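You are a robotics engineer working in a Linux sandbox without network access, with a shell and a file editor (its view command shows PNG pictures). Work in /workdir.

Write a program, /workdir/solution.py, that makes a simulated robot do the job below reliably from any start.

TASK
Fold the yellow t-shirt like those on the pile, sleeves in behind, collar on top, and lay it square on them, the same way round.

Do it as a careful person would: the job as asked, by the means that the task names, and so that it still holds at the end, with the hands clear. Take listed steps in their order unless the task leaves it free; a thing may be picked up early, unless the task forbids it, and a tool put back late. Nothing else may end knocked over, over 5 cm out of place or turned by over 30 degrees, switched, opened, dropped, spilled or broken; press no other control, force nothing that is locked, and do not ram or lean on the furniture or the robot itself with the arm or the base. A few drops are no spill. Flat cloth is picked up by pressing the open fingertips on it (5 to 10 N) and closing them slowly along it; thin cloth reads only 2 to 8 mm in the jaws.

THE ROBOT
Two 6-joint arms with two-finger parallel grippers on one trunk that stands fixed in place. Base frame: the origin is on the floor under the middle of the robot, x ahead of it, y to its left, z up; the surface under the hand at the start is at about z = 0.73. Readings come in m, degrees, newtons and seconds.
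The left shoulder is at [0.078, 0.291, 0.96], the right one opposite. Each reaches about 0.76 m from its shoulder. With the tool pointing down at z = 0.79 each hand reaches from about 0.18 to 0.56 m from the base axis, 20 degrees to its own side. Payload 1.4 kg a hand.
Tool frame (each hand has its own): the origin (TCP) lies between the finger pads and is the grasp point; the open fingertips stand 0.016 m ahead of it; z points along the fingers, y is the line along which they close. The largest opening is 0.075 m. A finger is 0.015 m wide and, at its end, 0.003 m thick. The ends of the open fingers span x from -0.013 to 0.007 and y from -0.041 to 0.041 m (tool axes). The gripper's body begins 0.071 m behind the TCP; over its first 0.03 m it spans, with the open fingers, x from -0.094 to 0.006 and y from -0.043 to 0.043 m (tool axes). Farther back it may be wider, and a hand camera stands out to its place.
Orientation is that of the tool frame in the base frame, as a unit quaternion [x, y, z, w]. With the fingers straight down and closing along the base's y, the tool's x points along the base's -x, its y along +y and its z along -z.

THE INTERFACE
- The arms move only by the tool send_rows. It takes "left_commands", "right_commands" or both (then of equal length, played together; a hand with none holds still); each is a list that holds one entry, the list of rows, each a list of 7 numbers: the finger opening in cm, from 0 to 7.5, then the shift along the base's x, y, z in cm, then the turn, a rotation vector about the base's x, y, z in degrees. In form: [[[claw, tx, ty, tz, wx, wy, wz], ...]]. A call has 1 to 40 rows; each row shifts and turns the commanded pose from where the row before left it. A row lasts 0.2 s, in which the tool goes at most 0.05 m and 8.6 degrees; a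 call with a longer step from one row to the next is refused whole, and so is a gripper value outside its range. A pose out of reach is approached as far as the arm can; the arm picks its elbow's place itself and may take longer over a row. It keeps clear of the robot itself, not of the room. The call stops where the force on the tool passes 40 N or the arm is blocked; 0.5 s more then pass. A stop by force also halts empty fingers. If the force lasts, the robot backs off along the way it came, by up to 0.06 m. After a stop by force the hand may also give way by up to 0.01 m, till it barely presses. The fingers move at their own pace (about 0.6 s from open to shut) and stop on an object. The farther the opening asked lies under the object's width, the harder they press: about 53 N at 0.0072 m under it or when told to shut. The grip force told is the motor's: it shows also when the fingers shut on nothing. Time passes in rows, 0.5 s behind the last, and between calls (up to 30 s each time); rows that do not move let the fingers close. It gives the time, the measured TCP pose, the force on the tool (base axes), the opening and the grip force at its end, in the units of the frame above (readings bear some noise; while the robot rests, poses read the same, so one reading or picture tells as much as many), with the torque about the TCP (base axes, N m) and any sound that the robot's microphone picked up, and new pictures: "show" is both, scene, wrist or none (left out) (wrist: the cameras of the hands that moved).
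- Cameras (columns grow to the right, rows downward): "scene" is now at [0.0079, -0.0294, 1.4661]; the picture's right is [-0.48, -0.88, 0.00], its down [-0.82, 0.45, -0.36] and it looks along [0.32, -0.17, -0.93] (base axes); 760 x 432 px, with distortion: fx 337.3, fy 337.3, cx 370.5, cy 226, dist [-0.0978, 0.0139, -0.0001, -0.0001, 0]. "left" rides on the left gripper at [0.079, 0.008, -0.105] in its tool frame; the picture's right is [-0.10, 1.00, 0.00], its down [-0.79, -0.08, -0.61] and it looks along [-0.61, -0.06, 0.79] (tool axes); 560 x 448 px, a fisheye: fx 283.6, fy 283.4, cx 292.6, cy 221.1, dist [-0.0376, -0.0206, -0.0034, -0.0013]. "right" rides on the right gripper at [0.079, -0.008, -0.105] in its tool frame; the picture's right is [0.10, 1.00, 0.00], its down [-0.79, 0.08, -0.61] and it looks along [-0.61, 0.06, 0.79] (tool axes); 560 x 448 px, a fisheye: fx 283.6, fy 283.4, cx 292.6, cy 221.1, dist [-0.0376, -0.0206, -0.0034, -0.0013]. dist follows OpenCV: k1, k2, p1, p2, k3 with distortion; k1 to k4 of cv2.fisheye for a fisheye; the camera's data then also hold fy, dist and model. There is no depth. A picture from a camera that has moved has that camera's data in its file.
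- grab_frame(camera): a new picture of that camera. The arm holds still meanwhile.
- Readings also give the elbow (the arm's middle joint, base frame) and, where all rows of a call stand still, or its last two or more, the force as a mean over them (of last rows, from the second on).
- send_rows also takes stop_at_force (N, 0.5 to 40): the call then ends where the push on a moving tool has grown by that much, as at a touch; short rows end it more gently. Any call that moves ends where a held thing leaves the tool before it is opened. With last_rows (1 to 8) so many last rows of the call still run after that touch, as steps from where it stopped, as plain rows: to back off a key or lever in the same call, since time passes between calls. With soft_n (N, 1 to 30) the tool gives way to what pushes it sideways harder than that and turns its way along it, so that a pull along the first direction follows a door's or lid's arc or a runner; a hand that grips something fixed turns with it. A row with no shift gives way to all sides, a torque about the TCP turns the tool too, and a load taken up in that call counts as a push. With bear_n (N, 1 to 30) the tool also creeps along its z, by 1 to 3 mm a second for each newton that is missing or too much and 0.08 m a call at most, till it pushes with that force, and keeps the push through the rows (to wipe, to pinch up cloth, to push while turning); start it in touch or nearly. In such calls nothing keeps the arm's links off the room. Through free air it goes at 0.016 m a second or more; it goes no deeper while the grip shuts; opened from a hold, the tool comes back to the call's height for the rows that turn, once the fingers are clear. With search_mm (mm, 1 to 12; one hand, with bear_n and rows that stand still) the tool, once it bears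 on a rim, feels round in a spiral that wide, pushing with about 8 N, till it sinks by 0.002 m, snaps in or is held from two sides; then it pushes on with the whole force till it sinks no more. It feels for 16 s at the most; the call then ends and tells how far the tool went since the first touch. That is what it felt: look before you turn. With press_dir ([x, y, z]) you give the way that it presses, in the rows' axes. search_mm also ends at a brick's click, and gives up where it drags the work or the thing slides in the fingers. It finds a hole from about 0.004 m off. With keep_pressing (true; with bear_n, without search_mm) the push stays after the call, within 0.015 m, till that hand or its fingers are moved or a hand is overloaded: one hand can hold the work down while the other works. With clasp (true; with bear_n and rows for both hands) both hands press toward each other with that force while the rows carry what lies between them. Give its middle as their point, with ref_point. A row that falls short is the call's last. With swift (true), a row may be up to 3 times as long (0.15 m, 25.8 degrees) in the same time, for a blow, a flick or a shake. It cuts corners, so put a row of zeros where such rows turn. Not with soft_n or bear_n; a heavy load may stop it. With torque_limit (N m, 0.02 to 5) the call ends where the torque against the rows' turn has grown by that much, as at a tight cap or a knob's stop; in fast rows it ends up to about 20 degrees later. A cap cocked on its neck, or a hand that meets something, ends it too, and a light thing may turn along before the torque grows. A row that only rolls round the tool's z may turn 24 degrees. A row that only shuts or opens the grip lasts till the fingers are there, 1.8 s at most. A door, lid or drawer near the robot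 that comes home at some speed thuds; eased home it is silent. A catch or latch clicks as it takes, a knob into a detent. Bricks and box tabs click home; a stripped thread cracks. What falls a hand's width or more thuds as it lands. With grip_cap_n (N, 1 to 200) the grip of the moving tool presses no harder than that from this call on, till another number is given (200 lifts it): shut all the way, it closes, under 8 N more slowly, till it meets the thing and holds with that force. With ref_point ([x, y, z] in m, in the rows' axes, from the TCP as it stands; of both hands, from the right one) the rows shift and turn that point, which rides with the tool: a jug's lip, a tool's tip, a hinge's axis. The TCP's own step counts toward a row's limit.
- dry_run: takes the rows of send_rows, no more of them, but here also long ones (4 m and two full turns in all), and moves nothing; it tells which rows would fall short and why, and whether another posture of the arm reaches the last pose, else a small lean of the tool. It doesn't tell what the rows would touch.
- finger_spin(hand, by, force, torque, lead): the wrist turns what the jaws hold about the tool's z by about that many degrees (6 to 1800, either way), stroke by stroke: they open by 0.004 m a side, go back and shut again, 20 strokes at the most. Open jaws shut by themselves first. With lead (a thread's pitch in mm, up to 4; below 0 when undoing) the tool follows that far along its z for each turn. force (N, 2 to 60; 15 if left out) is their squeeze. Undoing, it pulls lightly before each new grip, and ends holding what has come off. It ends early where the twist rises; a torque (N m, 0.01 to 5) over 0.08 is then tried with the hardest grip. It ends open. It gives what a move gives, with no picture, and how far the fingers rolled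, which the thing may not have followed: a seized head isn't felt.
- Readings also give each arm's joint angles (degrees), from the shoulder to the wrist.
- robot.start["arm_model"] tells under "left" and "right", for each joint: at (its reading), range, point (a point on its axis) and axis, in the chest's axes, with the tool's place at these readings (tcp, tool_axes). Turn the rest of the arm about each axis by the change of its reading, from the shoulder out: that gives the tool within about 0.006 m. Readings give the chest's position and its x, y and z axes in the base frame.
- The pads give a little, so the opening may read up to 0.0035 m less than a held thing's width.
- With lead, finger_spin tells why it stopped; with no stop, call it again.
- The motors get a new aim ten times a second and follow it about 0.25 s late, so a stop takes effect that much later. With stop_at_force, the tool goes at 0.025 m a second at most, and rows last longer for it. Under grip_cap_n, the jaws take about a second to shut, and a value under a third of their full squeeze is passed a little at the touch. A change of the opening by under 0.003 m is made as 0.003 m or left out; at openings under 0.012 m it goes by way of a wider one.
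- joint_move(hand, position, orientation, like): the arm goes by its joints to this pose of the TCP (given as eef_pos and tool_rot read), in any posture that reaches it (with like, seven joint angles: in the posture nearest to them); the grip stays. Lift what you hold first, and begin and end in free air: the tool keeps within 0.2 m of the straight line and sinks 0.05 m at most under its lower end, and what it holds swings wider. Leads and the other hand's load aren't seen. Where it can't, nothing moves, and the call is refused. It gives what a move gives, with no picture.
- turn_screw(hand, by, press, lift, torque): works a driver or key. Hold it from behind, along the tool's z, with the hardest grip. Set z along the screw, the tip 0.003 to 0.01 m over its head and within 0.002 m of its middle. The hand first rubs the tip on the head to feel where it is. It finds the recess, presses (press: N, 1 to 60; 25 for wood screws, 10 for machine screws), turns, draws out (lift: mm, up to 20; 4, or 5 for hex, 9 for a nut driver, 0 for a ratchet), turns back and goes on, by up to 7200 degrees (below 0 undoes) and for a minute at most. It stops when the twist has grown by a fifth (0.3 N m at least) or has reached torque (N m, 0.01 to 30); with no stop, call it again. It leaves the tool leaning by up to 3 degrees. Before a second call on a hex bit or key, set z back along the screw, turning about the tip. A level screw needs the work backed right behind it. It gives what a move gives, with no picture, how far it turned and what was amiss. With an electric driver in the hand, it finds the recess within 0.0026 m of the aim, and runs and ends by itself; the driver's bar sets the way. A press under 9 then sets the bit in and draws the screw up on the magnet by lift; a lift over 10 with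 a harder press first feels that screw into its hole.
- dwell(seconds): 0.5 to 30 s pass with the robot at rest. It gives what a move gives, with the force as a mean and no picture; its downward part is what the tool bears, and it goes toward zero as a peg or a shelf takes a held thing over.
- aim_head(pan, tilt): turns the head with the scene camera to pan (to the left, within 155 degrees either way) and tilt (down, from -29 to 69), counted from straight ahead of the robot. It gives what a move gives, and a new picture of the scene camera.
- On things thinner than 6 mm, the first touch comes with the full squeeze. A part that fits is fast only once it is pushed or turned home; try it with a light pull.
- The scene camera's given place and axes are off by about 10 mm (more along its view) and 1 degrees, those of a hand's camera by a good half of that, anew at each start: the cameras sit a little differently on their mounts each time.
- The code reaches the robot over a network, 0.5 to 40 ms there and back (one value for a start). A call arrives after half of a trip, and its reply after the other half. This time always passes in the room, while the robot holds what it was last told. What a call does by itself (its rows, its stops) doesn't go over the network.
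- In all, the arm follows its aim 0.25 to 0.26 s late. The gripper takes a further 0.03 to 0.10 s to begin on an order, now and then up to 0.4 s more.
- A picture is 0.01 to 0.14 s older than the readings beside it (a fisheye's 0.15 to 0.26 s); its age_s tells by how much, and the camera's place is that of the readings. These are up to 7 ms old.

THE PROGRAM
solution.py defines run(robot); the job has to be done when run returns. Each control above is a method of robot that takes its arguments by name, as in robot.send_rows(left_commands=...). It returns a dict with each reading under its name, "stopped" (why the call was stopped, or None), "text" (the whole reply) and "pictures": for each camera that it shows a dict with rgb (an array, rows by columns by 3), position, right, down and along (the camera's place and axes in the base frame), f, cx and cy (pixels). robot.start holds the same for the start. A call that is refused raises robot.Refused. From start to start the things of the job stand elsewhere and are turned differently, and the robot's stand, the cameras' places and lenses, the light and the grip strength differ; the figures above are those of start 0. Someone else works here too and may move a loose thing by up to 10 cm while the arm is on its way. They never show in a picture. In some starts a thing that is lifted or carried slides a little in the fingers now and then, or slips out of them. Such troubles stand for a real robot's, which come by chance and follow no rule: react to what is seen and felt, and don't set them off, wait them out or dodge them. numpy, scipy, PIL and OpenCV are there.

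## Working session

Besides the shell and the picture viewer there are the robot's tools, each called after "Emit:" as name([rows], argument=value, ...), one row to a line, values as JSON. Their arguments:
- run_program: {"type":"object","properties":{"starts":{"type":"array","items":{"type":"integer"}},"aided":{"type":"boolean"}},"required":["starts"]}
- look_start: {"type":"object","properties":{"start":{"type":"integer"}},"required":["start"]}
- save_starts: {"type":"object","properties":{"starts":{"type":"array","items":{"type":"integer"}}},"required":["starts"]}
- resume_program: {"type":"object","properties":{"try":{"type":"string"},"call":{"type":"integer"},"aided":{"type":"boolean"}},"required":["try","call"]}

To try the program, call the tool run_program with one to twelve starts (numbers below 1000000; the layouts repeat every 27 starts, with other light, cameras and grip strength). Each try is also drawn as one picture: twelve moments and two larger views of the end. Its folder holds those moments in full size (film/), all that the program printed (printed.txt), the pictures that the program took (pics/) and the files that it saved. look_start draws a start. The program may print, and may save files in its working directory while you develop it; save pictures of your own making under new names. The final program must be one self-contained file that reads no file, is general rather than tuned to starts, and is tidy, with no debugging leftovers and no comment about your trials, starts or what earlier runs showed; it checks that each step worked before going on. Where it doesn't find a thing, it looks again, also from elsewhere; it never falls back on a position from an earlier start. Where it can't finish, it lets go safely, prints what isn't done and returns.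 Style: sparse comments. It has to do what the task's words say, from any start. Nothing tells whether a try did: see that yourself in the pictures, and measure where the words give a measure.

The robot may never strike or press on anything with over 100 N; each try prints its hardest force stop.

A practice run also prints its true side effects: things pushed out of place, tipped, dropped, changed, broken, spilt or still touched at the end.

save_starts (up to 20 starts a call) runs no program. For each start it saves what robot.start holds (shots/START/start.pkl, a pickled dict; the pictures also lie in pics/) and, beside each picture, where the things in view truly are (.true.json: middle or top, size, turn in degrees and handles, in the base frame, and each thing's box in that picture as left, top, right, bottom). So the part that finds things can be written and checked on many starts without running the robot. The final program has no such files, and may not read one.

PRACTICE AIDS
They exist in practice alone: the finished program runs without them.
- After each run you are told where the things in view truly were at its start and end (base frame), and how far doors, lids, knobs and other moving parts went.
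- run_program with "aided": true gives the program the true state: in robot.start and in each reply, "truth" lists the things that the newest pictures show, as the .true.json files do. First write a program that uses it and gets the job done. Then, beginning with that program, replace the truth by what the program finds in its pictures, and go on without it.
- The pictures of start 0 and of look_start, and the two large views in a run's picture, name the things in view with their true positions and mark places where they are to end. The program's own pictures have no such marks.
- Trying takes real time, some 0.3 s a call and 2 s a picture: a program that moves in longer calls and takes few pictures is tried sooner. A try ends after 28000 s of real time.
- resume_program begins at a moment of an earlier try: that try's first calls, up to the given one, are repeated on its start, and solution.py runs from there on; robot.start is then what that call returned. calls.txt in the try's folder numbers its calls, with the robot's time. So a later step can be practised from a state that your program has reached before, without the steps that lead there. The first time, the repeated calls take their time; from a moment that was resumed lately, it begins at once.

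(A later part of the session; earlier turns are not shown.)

View /workdir/v/b.png

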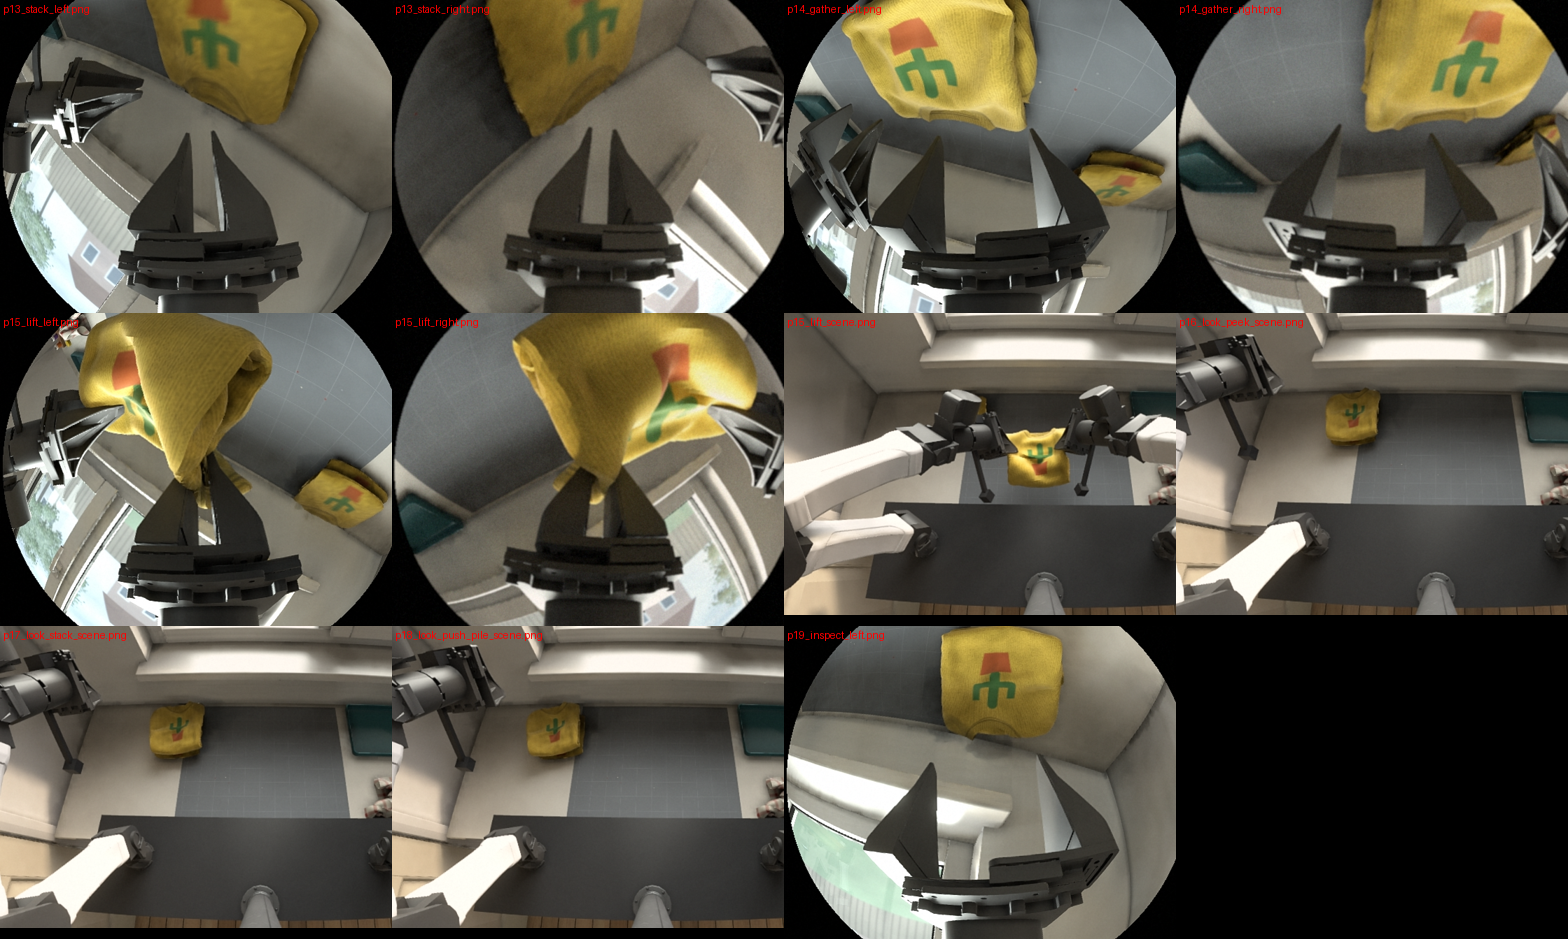

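```bash
cd /workdir && ls && wc -l src/*.py && cat src/1_head.py src/2_kin.py
```

```text
ab.py
air.py
b.py
b2.py
base.py
build.py
dry.py
exp.py
exp_010.py
exp_015.py
exp_016.py
exp_017.py
exp_018.py
exp_022.py
exp_fold1.py
fake.py
fit2.py
fit3.py
fit4.py
fitcol.py
fl.py
gs.py
head.py
hm.py
hs.py
kin.py
kin_018.py
lf.py
lg.sh
lib.py
log.txt
look.py
lz.py
m2.py
m2b.py
m2c.py
mk.py
off.py
old
pics
pm.py
pp.py
ps.py
reach.py
rep.py
rs.py
rs_work.py
rt.py
runs
rz.py
scan.py
see.py
see_022.py
see_new.py
seq.py
seq2.py
setlay.py
setvar.py
sh.py
sh2.py
sh3.py
shots
sk.py
sk2.py
sk3.py
solution.py
src
src_025
src_026
src_027
src_029
src_030
src_031
src_032
src_033
src_034
src_035
src_039
ss.py
start0
state_035_19.json
state_035_4.json
t1.py
t10.py
t11.py
t12.py
t13.py
t14.py
t15.py
t16.py
t17.py
t18.py
t19.py
t2.py
t20.py
t3.py
t4.py
t5.py
t6.py
t7.py
t8.py
t9.py
tr.py
v
ww.py
   82 src/1_head.py
  216 src/2_kin.py
  229 src/3_see.py
  562 src/4_job.py
   69 src/5_debug.py
 1158 total
"""Folds the flat t-shirt (sides under, then the lower half under) and lays it on the pile."""
import cv2
import numpy as np
from scipy.ndimage import binary_fill_holes, map_coordinates
from scipy.optimize import least_squares
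from scipy.spatial.transform import Rotation as Rot

A = np.array
UP = A([0, 0, 1.0])
SIDE = {'left': 1, 'right': -1}
TABLE = 0.73
PILE_HEIGHT = 0.041
TIP = A([0.004, 0, 0.016])
ONE_PLY, TWO_PLIES, ALL_PLIES = 0.002, 0.0029, 0.0055


class Unfinished(Exception):
    """The job cannot go on."""


class Again(Unfinished):
    """A step has to begin anew."""


class Unseen(Again):
    """A thing has to be looked for from elsewhere."""


def unit(a):
    return A([np.cos(np.radians(a)), np.sin(np.radians(a)), 0])


def heading_of(d):
    return np.degrees(np.arctan2(d[1], d[0]))


def dot(a, b):
    return (a * b).sum(-1, keepdims=True)


def other(hand):
    return 'left' if hand == 'right' else 'right'


def turn(angles):
    """(yaw, tilt, lean): tilt points the fingers ahead along yaw, lean to the left of it."""
    a = np.asarray(angles, float)
    return Rot.from_euler('ZXY', a[..., [0, 2, 1]] * [1, 1, -1] + [0, 0, 180], degrees=True)


def angles_of(R):
    e = (R * turn((0, 0, 0)).inv()).as_euler('ZXY', degrees=True)
    return A([e[0], -e[2], e[1]])


class Frame:
    """A place and heading on the table: u runs toward the collar, v to the left of that."""

    def __init__(self, origin, heading):
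        self.origin, self.heading = A([*origin[:2], TABLE]), heading
        self.e, self.n = unit(heading), unit(heading + 90)

    def at(self, u, v=0.0, z=0.0):
        return self.origin + self.e * u + self.n * v + UP * z

    def local(self, P):
        return (P[..., :2] - self.origin[:2]) @ A([self.e[:2], self.n[:2]]).T

    def moved(self, u, v=0.0, angle=0.0):
        return Frame(self.at(u, v), self.heading + angle)

    def swung(self, v, angle):
        """The frame after moving sideways along an arc."""
        return self.moved(0, 0, angle / 2).moved(0, v, angle / 2)

    def toward(self, goal, share):
        return Frame(self.origin + (goal.origin - self.origin) * share, self.heading + (goal.heading - self.heading) * share)

    def distance(self, frame):
        return np.linalg.norm(self.origin - frame.origin)


# ---------------------------------------------------------------- the arms' shape and reach

SHELL = A([[x, y, z, 0.004] for x in (-0.092, 0.004) for y in (-0.052, 0.052) for z in (-0.073, -0.101)]
          + [[0.079 + a, b, -0.105 + c, 0.004] for a in (-0.015, 0.015) for b in (-0.015, 0.015) for c in (-0.015, 0.015)]
          + [[-0.06, 0, -0.045, 0.006], [-0.03, 0, -0.02, 0.006], [-0.044, 0, -0.125, 0.033]])
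HAND_BALLS = A([[-0.06, -0.025, -0.09, 0.022], [-0.06, 0.025, -0.09, 0.022], [-0.02, -0.02, -0.084, 0.022],
                [-0.02, 0.02, -0.084, 0.022], [-0.047, 0, -0.135, 0.027], [0.079, 0, -0.11, 0.018],
                [0.04, 0, -0.118, 0.008], [-0.02, 0, -0.035, 0.02], [0, 0, 0, 0.015]])
WRIST_BALLS = A([[0.005, 0.009, 0.031], [0.07, 0.021, 0.032], [0.074, -0.009, 0.03], [0.012, 0.078, 0.037],
                 [0.009, 0.056, 0.045]])
FORE_BALLS = A([[0.008, 0, 0.044], [0.049, 0, 0.03], [0.09, 0.02, 0.033], [0.13, 0.035, 0.038], [0.17, 0.04, 0.04],
                [0.21, 0.04, 0.04], [0.252, 0, 0.05]])
RADII = np.r_[HAND_BALLS[:, 3], WRIST_BALLS[:, 2], FORE_BALLS[:, 2], 0.07, 0.05, 0.045, 0.045]
UPPER, FORE, WRIST = 0.264, 0.2521, 0.0739
STIFFNESS = A([80, 85, 100, 18, 20, 30])


def chain(hand, tip, M):
    """Joint places, joint axes and joint overshoots of an arm, for tool axes M (n, 3, 3)."""
    base = A([0.06, 0.3 * SIDE[hand], 0.96])
    wrist = tip - M @ (TIP + [0.044, 0, 0.1675])
    er = (wrist - base) * [1, 1, 0]
    er /= np.sqrt(dot(er, er))
    z = M[..., 2]
    pitch = np.arctan2(dot(z, er), z[:, 2:]) % (2 * np.pi)
    fore = wrist - WRIST * (np.sin(pitch) * er + np.cos(pitch) * UP)
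    r, h = dot(fore - base, er) - 0.02, fore[:, 2:] - base[2]
    span = np.hypot(r, h)
    bend = np.arccos(np.clip((span ** 2 - UPPER ** 2 - FORE ** 2) / (2 * UPPER * FORE), -1, 1))
    q2 = np.arctan2(r, h) - np.arctan2(FORE * np.sin(bend), UPPER + FORE * np.cos(bend))
    q4 = np.degrees(pitch - q2 - bend) - 13.74
    out = np.sin(pitch) * UP - np.cos(pitch) * er
    q6 = np.degrees(np.arctan2(dot(M[..., 1], out), -dot(M[..., 0], out)))
    shoulder = base + 0.02 * er
    elbow = shoulder + UPPER * (np.sin(q2) * er + np.cos(q2) * UP)
    across = np.cross(UP, er)
    places = np.stack([base + 0 * er, shoulder, elbow, fore, wrist, wrist], 1)
    axes = np.stack([UP + 0 * er, across, across, across, out, z], 1)
    return places, axes, np.hstack([span - 0.497, 0.15 - span, 0.002 * (abs(q4) - 82), 0.002 * (abs(q6) - 112)])


def pressing(hand, tip, R, force):
    """The pose to ask of the soft joints so that the tip stays in its pose and presses down with this force."""
    if not force:
        return tip, R
    places, axes, _ = chain(hand, tip, R.as_matrix()[None])
    bends = -force * np.cross(axes[0], tip - places[0])[:, 2] / STIFFNESS
    for place, axis, bend in list(zip(places[0], axes[0], bends))[::-1]:
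        spin = Rot.from_rotvec(axis * bend)
        tip, R = place + spin.apply(tip - place), spin * R
    return tip, R


def arm_balls(hand, tip, M):
    places, axes, joints = chain(hand, tip, M)
    shoulder, elbow, fore, wrist = (places[:, i, None] for i in range(1, 5))
    along = (elbow - fore) / FORE
    balls = [tip + (HAND_BALLS[:, :3] - TIP) @ M.transpose(0, 2, 1),
             wrist + WRIST_BALLS[:, :1] * axes[:, 4, None] + WRIST_BALLS[:, 1:2] * (fore - wrist) / WRIST,
             fore + FORE_BALLS[:, :1] * along + FORE_BALLS[:, 1:2] * np.cross(axes[:, 2, None], along),
             shoulder + (elbow - shoulder) * A([[0], [0.25], [0.5], [0.75]])]
    return np.hstack(balls), joints


def outside(*gaps):
    g = np.stack(gaps)
    return np.sqrt((np.maximum(g, 0) ** 2).sum(0)) + np.minimum(g.max(0), 0)


class Stop:
    """A point of a path: fingertip places on the map, tool angles and opening (cm) by hand."""

    def __init__(self, tips, angles=None, claw=None, press=0.0, step=0.04, rows=1):
        self.tips, self.angles, self.press, self.step, self.rows = tips, angles or {}, press, step, rows
        self.claw = claw if isinstance(claw, dict) else {} if claw is None else dict.fromkeys(tips, claw)


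class Room:
    """What the arms have to keep clear of: table, walls, sill, stand, pile and each other."""

    def __init__(self, drift, wall, pile):
        self.drift, self.wall, self.pile, self.pile_height = drift, wall, pile, PILE_HEIGHT
        self.side = max(0.58, pile.origin[1] + 0.25)

    def strain(self, tips, angles):
        """Overshoots (m) of reach and clearance for angles (n, hands, 3)."""
        over, arms = [], []
        for i, (hand, tip) in enumerate(tips.items()):
            M = turn(angles[:, i]).as_matrix()
            tip = tip - self.drift[hand]
            balls, joints = arm_balls(hand, tip, M)
            arms.append(balls)
            P = np.hstack([tip + (SHELL[:, :3] - TIP) @ M.transpose(0, 2, 1), balls[:, 9:15]])
            x, y, z = np.moveaxis(P, -1, 0)
            stand = np.minimum(outside(x - 0.165, z - 0.865, 0.79 - z), outside(np.hypot(x - 0.06, abs(y) - 0.3) - 0.068, z - 1.02))
            P = P + self.drift[hand]
            x, y, z = np.moveaxis(P, -1, 0)
            u, v = np.moveaxis(abs(self.pile.local(P)), -1, 0)
            gaps = [np.where(np.arange(P.shape[1]) < 16, z - TABLE, 1), self.wall - x, self.side - y, stand,
                    outside(self.wall - 0.062 - x, abs(z - 0.915) - 0.02) - 0.014,
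                    outside(u - 0.105, v - 0.095, z - TABLE - self.pile_height)]
            over += [joints, 0.012 - (np.stack(gaps, 1) - np.r_[SHELL[:, 3], RADII[9:15] + 0.003]).min(2)]
        if len(arms) == 2:
            apart = np.linalg.norm(arms[0][:, :, None] - arms[1][:, None], axis=3) - RADII[:, None] - RADII
            over.append(0.036 - apart.min((1, 2))[:, None])
        return np.hstack(over)

    def postures(self, stop, stiff=(1.5, 1, 1), guess=None):
        """The angles nearest to the stop's that are in reach and clear, their overshoot and their cost."""
        hands = list(stop.tips)
        wish = A([stop.angles[h] for h in hands], float).ravel()
        weight = A([stiff[h] if isinstance(stiff, dict) else stiff for h in hands]).ravel()

        def cost(X):
            over = self.strain(stop.tips, X.reshape(len(X), -1, 3))
            return np.hstack([(X - wish) * weight, 8000 * np.maximum(over, 0)])

        def slope(x):
            c = cost(np.vstack([x, x + 0.05 * np.eye(len(x))]))
            return (c[1:] - c[0]).T / 0.05

        first = A([{**stop.angles, **(guess or {})}[h] for h in hands], float).ravel()
        best = None
        for k in ([0, 0, 0], [0, 20, 0], [0, -12, 0], [25, 10, 0], [-25, 10, 0]):
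            fit = least_squares(lambda x: cost(x[None])[0], first + np.tile(k, len(hands)), slope, max_nfev=25, xtol=1e-3, ftol=1e-3)
            if best is None or fit.cost < best.cost:
                best = fit
            if best.fun[len(wish):].max() < 12:
                break
        return dict(zip(hands, best.x.reshape(-1, 3))), best.fun[len(wish):].max() / 8000, best.cost

    def route(self, stops, stiff=(1.5, 1, 1), guess=None):
        for stop in stops:
            stop.angles = guess = self.postures(stop, stiff, guess)[0]
        return stops


class Arms:
    """Plays paths as rows. A hand's drift is its fingertips' place on the map less their reading; its skew is the same for its lean."""

    def __init__(self, robot):
        self.robot, self.last = robot, robot.start
        self.aim = {h: self.read(h) for h in SIDE}
        self.asked = dict(self.aim)
        self.claw = {h: min(7.5, 100 * self.gap(h)) for h in SIDE}
        self.drift = {h: np.zeros(3) for h in SIDE}
        self.skew, self.lack = dict.fromkeys(SIDE, 0.0), dict.fromkeys(SIDE, 0.0)

    def read(self, hand):
        R = Rot.from_quat(self.last[hand + '_tool_rot'])
        return A(self.last[hand + '_eef_pos']) + R.apply(TIP), R

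    def gap(self, hand):
        return self.last[hand + '_finger_gap']

    def thickness(self, hand):
        """Cloth reads thinner once the full squeeze has set in."""
        return self.gap(hand) + 0.0008 * (self.last[hand + '_finger_force'] > 25)

    def holds(self, hand, least=ONE_PLY):
        return least < self.thickness(hand) < 0.02

    def tip(self, hand):
        return self.aim[hand][0] + self.drift[hand]

    def angles(self):
        return {h: angles_of(self.aim[h][1]) + [0, 0, self.skew[h]] for h in SIDE}

    def rows(self, stops):
        rows = {h: [] for h in SIDE if any(h in stop.tips for stop in stops)}
        for stop in stops:
            before, claws = dict(self.asked), dict(self.claw)
            for h, tip in stop.tips.items():
                R = turn(np.subtract(stop.angles[h], (0, 0, self.skew[h]))) if h in stop.angles else self.aim[h][1]
                self.aim[h] = tip - self.drift[h], R
                self.lack[h] *= stop.press > 0
                self.asked[h] = pressing(h, *self.aim[h], stop.press + self.lack[h])
            self.claw.update(stop.claw)
            shifts = {h: self.asked[h][0] - before[h][0] for h in rows}
            spins = {h: (self.asked[h][1] * before[h][1].inv()).as_rotvec(degrees=True) for h in rows}
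            n = int(np.ceil(max(stop.rows, *(np.linalg.norm(shifts[h]) / stop.step for h in rows),
                                *(np.linalg.norm(spins[h]) / 8 for h in rows))))
            f = np.arange(n + 1)[:, None] / n
            for h in rows:
                tcp = shifts[h] * f - (Rot.from_rotvec(spins[h] * f, degrees=True) * before[h][1]).apply(TIP)
                claw = np.clip(claws[h] + (self.claw[h] - claws[h]) * f[1:], 0, 7.5)
                rows[h] += np.hstack([claw, 100 * np.diff(tcp, axis=0), np.tile(spins[h] / n, (n, 1))]).tolist()
        return rows

    def go(self, stops, show=None):
        """True if the whole path was played."""
        rows = self.rows(stops)
        count = len(next(iter(rows.values())))
        for i in range(0, count, 40):
            extra = {'show': show} if show and i + 40 >= count else {}
            self.last = self.robot.send_rows(**{h + '_commands': [r[i:i + 40]] for h, r in rows.items()}, **extra)
            if self.last['stopped'] or 'out of reach' in self.last['text']:
                for h in rows:
                    self.aim[h] = self.asked[h] = self.read(h)
                return False
        return True

    def must(self, stops, show=None):
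        if not self.go(stops, show):
            if self.last['stopped'] or max(np.linalg.norm(self.tip(h) - p) for h, p in stops[-1].tips.items()) > 0.014:
                raise Again('an arm is held up on its way')

    def feel(self, hands, force):
        """Takes the table's height from hands that press on it, and the force that they lack."""
        for hand in hands:
            tip, R = self.aim[hand]
            high, give = self.read(hand)[0][2] - tip[2], tip[2] - pressing(hand, tip, R, 1)[0][2]
            self.drift[hand] = self.drift[hand] - UP * high
            self.lack[hand] = np.clip(force - self.last[hand + '_wrist_force'][2] + high / give, -1.5, 3)
```

```bash
cd /workdir && cat src/3_see.py
```

```text
# ---------------------------------------------------------------- seeing

RES = 0.002
ORIGIN = A([0.08, -0.56])
GRID = ORIGIN + RES * np.stack(np.mgrid[:370, :660], -1)
HALF = [(0, 0.1505), (0.232, 0.15), (0.217, 0.187), (0.299, 0.238), (0.323, 0.2), (0.347, 0.157), (0.361, 0.122),
        (0.382, 0.069), (0.397, 0.051), (0.387, 0.031), (0.384, 0.012)]
OUTLINE = HALF + [(u, -v) for u, v in HALF[::-1]]
LENGTH, PRINT = 0.397, 0.269


def axes_of(cam):
    return A([cam['right'], cam['down'], cam['along']])


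def project(cam, P):
    x, y, z = np.moveaxis((P - cam['position']) @ axes_of(cam).T, -1, 0)
    k = cam['dist']
    if cam['model'] == 'fisheye':
        r = np.hypot(x, y) + 1e-12
        t = np.arctan2(r, z)
        scale = t * np.polyval([*k[3::-1], 1], t * t) / r
    else:
        z = np.maximum(z, 0.05)
        scale = np.polyval([k[4], k[1], k[0], 1], np.minimum((x * x + y * y) / z ** 2, 3)) / z
    return np.stack([cam['f'] * x * scale + cam['cx'], cam['fy'] * y * scale + cam['cy']], -1)


def fisheye_rays(cam, pixels):
    p = (pixels - [cam['cx'], cam['cy']]) / [cam['f'], cam['fy']]
    r = t = np.sqrt(dot(p, p)) + 1e-9
    for _ in range(8):
        t = r / np.polyval([*cam['dist'][3::-1], 1], np.minimum(t * t, 1.3))
    return np.hstack([p / r * np.sin(t), np.cos(t)]) @ axes_of(cam)


def morph(mask, kind, size):
    return cv2.morphologyEx(mask.astype('u1'), kind, np.ones((size, size), 'u1')) > 0


def colours(rgb):
    """Masks of the cloth, and of the green and red parts of its print."""
    r, g, b = np.moveaxis(cv2.GaussianBlur(np.ascontiguousarray(rgb), (0, 0), 0.7).astype('f4'), -1, 0)
    top, tint, size = np.maximum(r, g) + 12, np.log((r + 4) / (g + 4)), rgb.shape[0] // 5 | 1
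    yellow = (np.minimum(r, g) - b) / top > 0.3
    plain = (yellow & (abs(tint - 0.15) < 0.2)).astype('f4')
    usual = (cv2.blur(tint * plain, (size, size)) + 0.0015) / (cv2.blur(plain, (size, size)) + 0.01)
    inside = morph(yellow, cv2.MORPH_CLOSE, size)
    green = inside & (tint < usual - 0.27) & ((g - b) / top > 0.14)
    red = inside & (tint > np.maximum(usual + 0.27, 0.38)) & ((r - b) / top > 0.45)
    return morph(yellow | green | red, cv2.MORPH_CLOSE, 3), green, red


def largest(mask):
    """The mask without its lesser pieces."""
    _, label, stats, _ = cv2.connectedComponentsWithStats(mask.astype('u1'))
    area = np.r_[0, stats[1:, cv2.CC_STAT_AREA]]
    return (area > 0.3 * area.max())[label]


def pieces(mask, least):
    count, label, stats, _ = cv2.connectedComponentsWithStats(mask.astype('u1'))
    return [label == i for i in range(1, count) if stats[i, cv2.CC_STAT_AREA] * RES ** 2 > least]


def border(mask):
    """Places (row, column) half way between the pixels of a mask and their neighbours outside it."""
    return np.vstack([np.argwhere(mask[1:] != mask[:-1]) + [0.5, 0], np.argwhere(mask[:, 1:] != mask[:, :-1]) + [0, 0.5]])


def distance_field(mask):
    outer, inner = (cv2.distanceTransform(m.astype('u1'), cv2.DIST_L2, 0) for m in (~mask, mask))
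    field = np.where(mask, 0.5 - inner, np.minimum(outer, 200) - 0.5) * RES
    return lambda P: map_coordinates(field, ((P[:, :2] - ORIGIN) / RES).T, order=1, mode='nearest')


def drawn(shirt):
    corners = (A([shirt.at(u, v)[:2] for u, v in OUTLINE]) - ORIGIN)[:, ::-1] / RES
    return cv2.fillPoly(np.zeros(GRID.shape[:2], 'u1'), [np.round(corners * 16).astype('i4')], 1, shift=4) > 0


class Layer:
    """Edges on the map that a hand camera's edges of the same colour mask are matched with."""

    def __init__(self, colour, mask, height, blur, trusted=None):
        self.colour, self.field, self.z, self.blur = colour, distance_field(mask), TABLE + height, blur
        self.trusted = trusted or (lambda P: True)


class View:
    """The scene picture as seen from straight above, true for things of the given height."""

    def __init__(self, cam, height):
        self.height = height
        pixels = project(cam, np.dstack([GRID, np.full(GRID.shape[:2], TABLE + height)])).astype('f4')
        self.rgb = cv2.remap(np.ascontiguousarray(cam['rgb']), pixels[..., 0], pixels[..., 1], cv2.INTER_CUBIC)
        self.cloth, self.green, self.red = colours(self.rgb)

    def prints(self):
        """A frame for each print in view, at the middle of its green part."""
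        pots = [GRID[m].mean(0) for m in pieces(self.red, 2e-4)]
        found = []
        for m in pieces(morph(self.green, cv2.MORPH_DILATE, 3), 8e-4):
            plant = GRID[m & self.green].mean(0)
            pot = min(pots, key=lambda p: np.linalg.norm(p - plant), default=plant)
            if 0.025 < np.linalg.norm(plant - pot) < 0.07:
                found.append(Frame(plant, heading_of(plant - pot)))
        return found

    def garment(self, mark):
        """The cloth that bears this print."""
        cell = tuple(np.round((mark.origin[:2] - ORIGIN) / RES).astype(int))
        for m in pieces(morph(self.cloth, cv2.MORPH_OPEN, 3), 0.01):
            m = binary_fill_holes(m)
            if m[cell]:
                return m
        raise Unseen('no cloth is seen round the print')

    def sides(self, frame, mask, rows):
        """The left and right edges (v) of the cloth at these places along it (u)."""
        u, v = frame.local(GRID[mask]).T
        bands = [v[abs(u - row) < 0.004] for row in rows]
        return A([(b.max(), b.min()) if len(b) else (0, 0) for b in bands])

    def straightened(self, mark, mask, first, last):
        """The print's frame, set on the line midway between the cloth's sides."""
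        rows = np.linspace(first, last, 15)
        middle = self.sides(mark, mask, rows).mean(1)
        i, j = np.triu_indices(len(rows), 3)
        slope = np.median((middle[j] - middle[i]) / (rows[j] - rows[i]))
        return mark.moved(0, np.median(middle - slope * rows), np.degrees(slope))

    def print_layers(self, blur):
        return [Layer(1, self.green, self.height, blur), Layer(2, self.red, self.height, blur)]

    def wall(self, shirt):
        """The mat's far edge shows where the wall begins."""
        collar = shirt.at(LENGTH)
        level = np.log(np.median(self.rgb[:, abs(GRID[0, :, 1] - collar[1]) < 0.17, 0], 1) + 8.0)
        x, rise = GRID[2:-2, 0, 0], level[4:] - level[:-4]
        edges = x[(x > collar[0] + 0.006) & (x < collar[0] + 0.25) & (rise > 0.13)]
        return (edges[0] if len(edges) else collar[0]) + 0.017

    def flat_shirt(self, mark, folded=0):
        """The frame of a flat shirt (origin at the hem), the share of its outline that agrees, and its scale."""
        def open_part(uv):
            return (uv[:, 0] > 0.06) & (abs(uv[:, 1]) < 0.27) & (uv[:, 1] * folded < 0.045)

        model, frame = Frame((0.3, 0), 0), mark.moved(-PRINT)
        field = distance_field(drawn(model))
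        P = ORIGIN + RES * border(self.garment(mark))
        P = P[open_part(frame.local(P))]

        def misses(x):
            return np.r_[field(Frame(x[:2], x[2]).local(P) / x[3] + model.origin[:2]), (x[3] - 1) * (5 if folded else 0.2)]

        x = [*frame.origin[:2], frame.heading, 1]
        for scale in (0.01, 0.003):
            x = least_squares(misses, x, loss='soft_l1' if scale > 0.005 else 'cauchy', f_scale=scale, x_scale=[0.01, 0.01, 2, 0.02]).x
        frame = Frame(x[:2], x[2]).moved((x[3] - 1) * PRINT)
        rim = ORIGIN + RES * border(drawn(frame))
        return frame, np.mean(abs(distance_field(self.cloth)(rim[open_part(frame.local(rim))])) < 0.012), x[3]


def finger_ends(tip, R, gap):
    return tip + R.apply([[0.003, s * (gap / 2 + 0.0015), 0] for s in (-1, 1)])


def lens_shift(cam, tip, R, gap):
    """The hand camera's true place less its given one (tool axes), from the dark fingertips against the cloth."""
    red = cv2.GaussianBlur(np.ascontiguousarray(cam['rgb']), (0, 0), 0.6)[..., 0].astype('f4')
    ends, seen = finger_ends(tip, R, gap), []
    for col, row in np.round(project(cam, ends)).astype(int):
        patch = red[row - 45:row + 55, col - 45:col + 46]
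        dark = patch < 0.5 * (np.percentile(patch[:12], 30) + np.percentile(patch[-15:], 10))
        label = cv2.connectedComponents(dark.astype('u1'))[1]
        finger = np.argwhere(label == np.bincount(label[-1], dark[-1]).argmax())
        top = finger[:, 0].min()
        if top < 3:
            return None
        seen.append([col - 45 + finger[finger[:, 0] < top + 3, 1].mean(), row - 45 + top])
    rays = fisheye_rays(cam, A(seen))
    across = np.eye(3) - rays[:, :, None] * rays[:, None]
    shift = R.inv().apply(np.linalg.solve(across.sum(0), np.einsum('nij,nj->i', across, ends)) - cam['position'])
    return shift if np.linalg.norm(shift) < 0.035 else None


def locate(cam, tip, R, gap, layers, prior, doubt):
    """The fingertips' place and lean on the map less their readings, and the share of the picture's edges that agree."""
    prior = prior * [1, 1, 0]
    cloth, *prints = colours(cam['rgb'])
    masks = [binary_fill_holes(morph(largest(cloth), cv2.MORPH_CLOSE, 7)), *prints]
    ends = project(cam, finger_ends(tip, R, gap))
    middle, span = ends.mean(0), abs(ends[1, 0] - ends[0, 0]) / 2
    sets = []
    for layer in layers:
        pixels = border(masks[layer.colour])[::5, ::-1]
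        right, down = (pixels - middle).T
        free = ((down < -12) | (abs(right) > span + 25 + 0.8 * down)) & (down < 110)
        free &= np.hypot(pixels[:, 0] - cam['cx'], pixels[:, 1] - cam['cy']) < 0.93 * cam['f']
        rays = fisheye_rays(cam, pixels[free])
        reach = (layer.z - cam['position'][2]) / np.minimum(rays[:, 2], -1e-3)
        P = cam['position'] + prior + rays * reach[:, None]
        keep = (reach < 0.35) & (rays[:, 2] < -0.25) & (abs(layer.field(P)) < 0.1) & layer.trusted(P)
        sets.append((rays[keep], layer, np.hypot(layer.blur, 0.007 * reach[keep] / rays[keep, 2])))
    count = sum(len(rays) for rays, *_ in sets)
    if count < 25:
        return prior, 0.0, 0.0

    def misses(x):
        spin = Rot.from_rotvec(x[3:]).as_matrix()
        eye, out = tip + x[:3] + spin @ (cam['position'] - tip), []
        for rays, layer, blur in sets:
            rays = rays @ spin.T
            out.append(layer.field(eye + rays * (layer.z - eye[2]) / np.minimum(rays[:, 2:], -0.05)) / blur)
        return np.concatenate(out)

    spread = A([doubt, doubt, 0.003, 0.05, 0.05, 0.06])
    x = start = np.r_[prior, 0, 0, 0]
    for wide in (8, 3, 1.2):
        def cost(x):
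            m = misses(x)
            return np.r_[np.sign(m) * wide * np.sqrt(np.log1p((m / wide) ** 2) * 25 / count), (x - start) / spread]

        x = least_squares(cost, x, x_scale=spread, max_nfev=25, xtol=1e-4, ftol=1e-4).x
    locate.info = x, count  # DEBUG
    return x[:3], angles_of(Rot.from_rotvec(x[3:]) * R)[2] - angles_of(R)[2], np.mean(abs(misses(x)) < 1.5)
```

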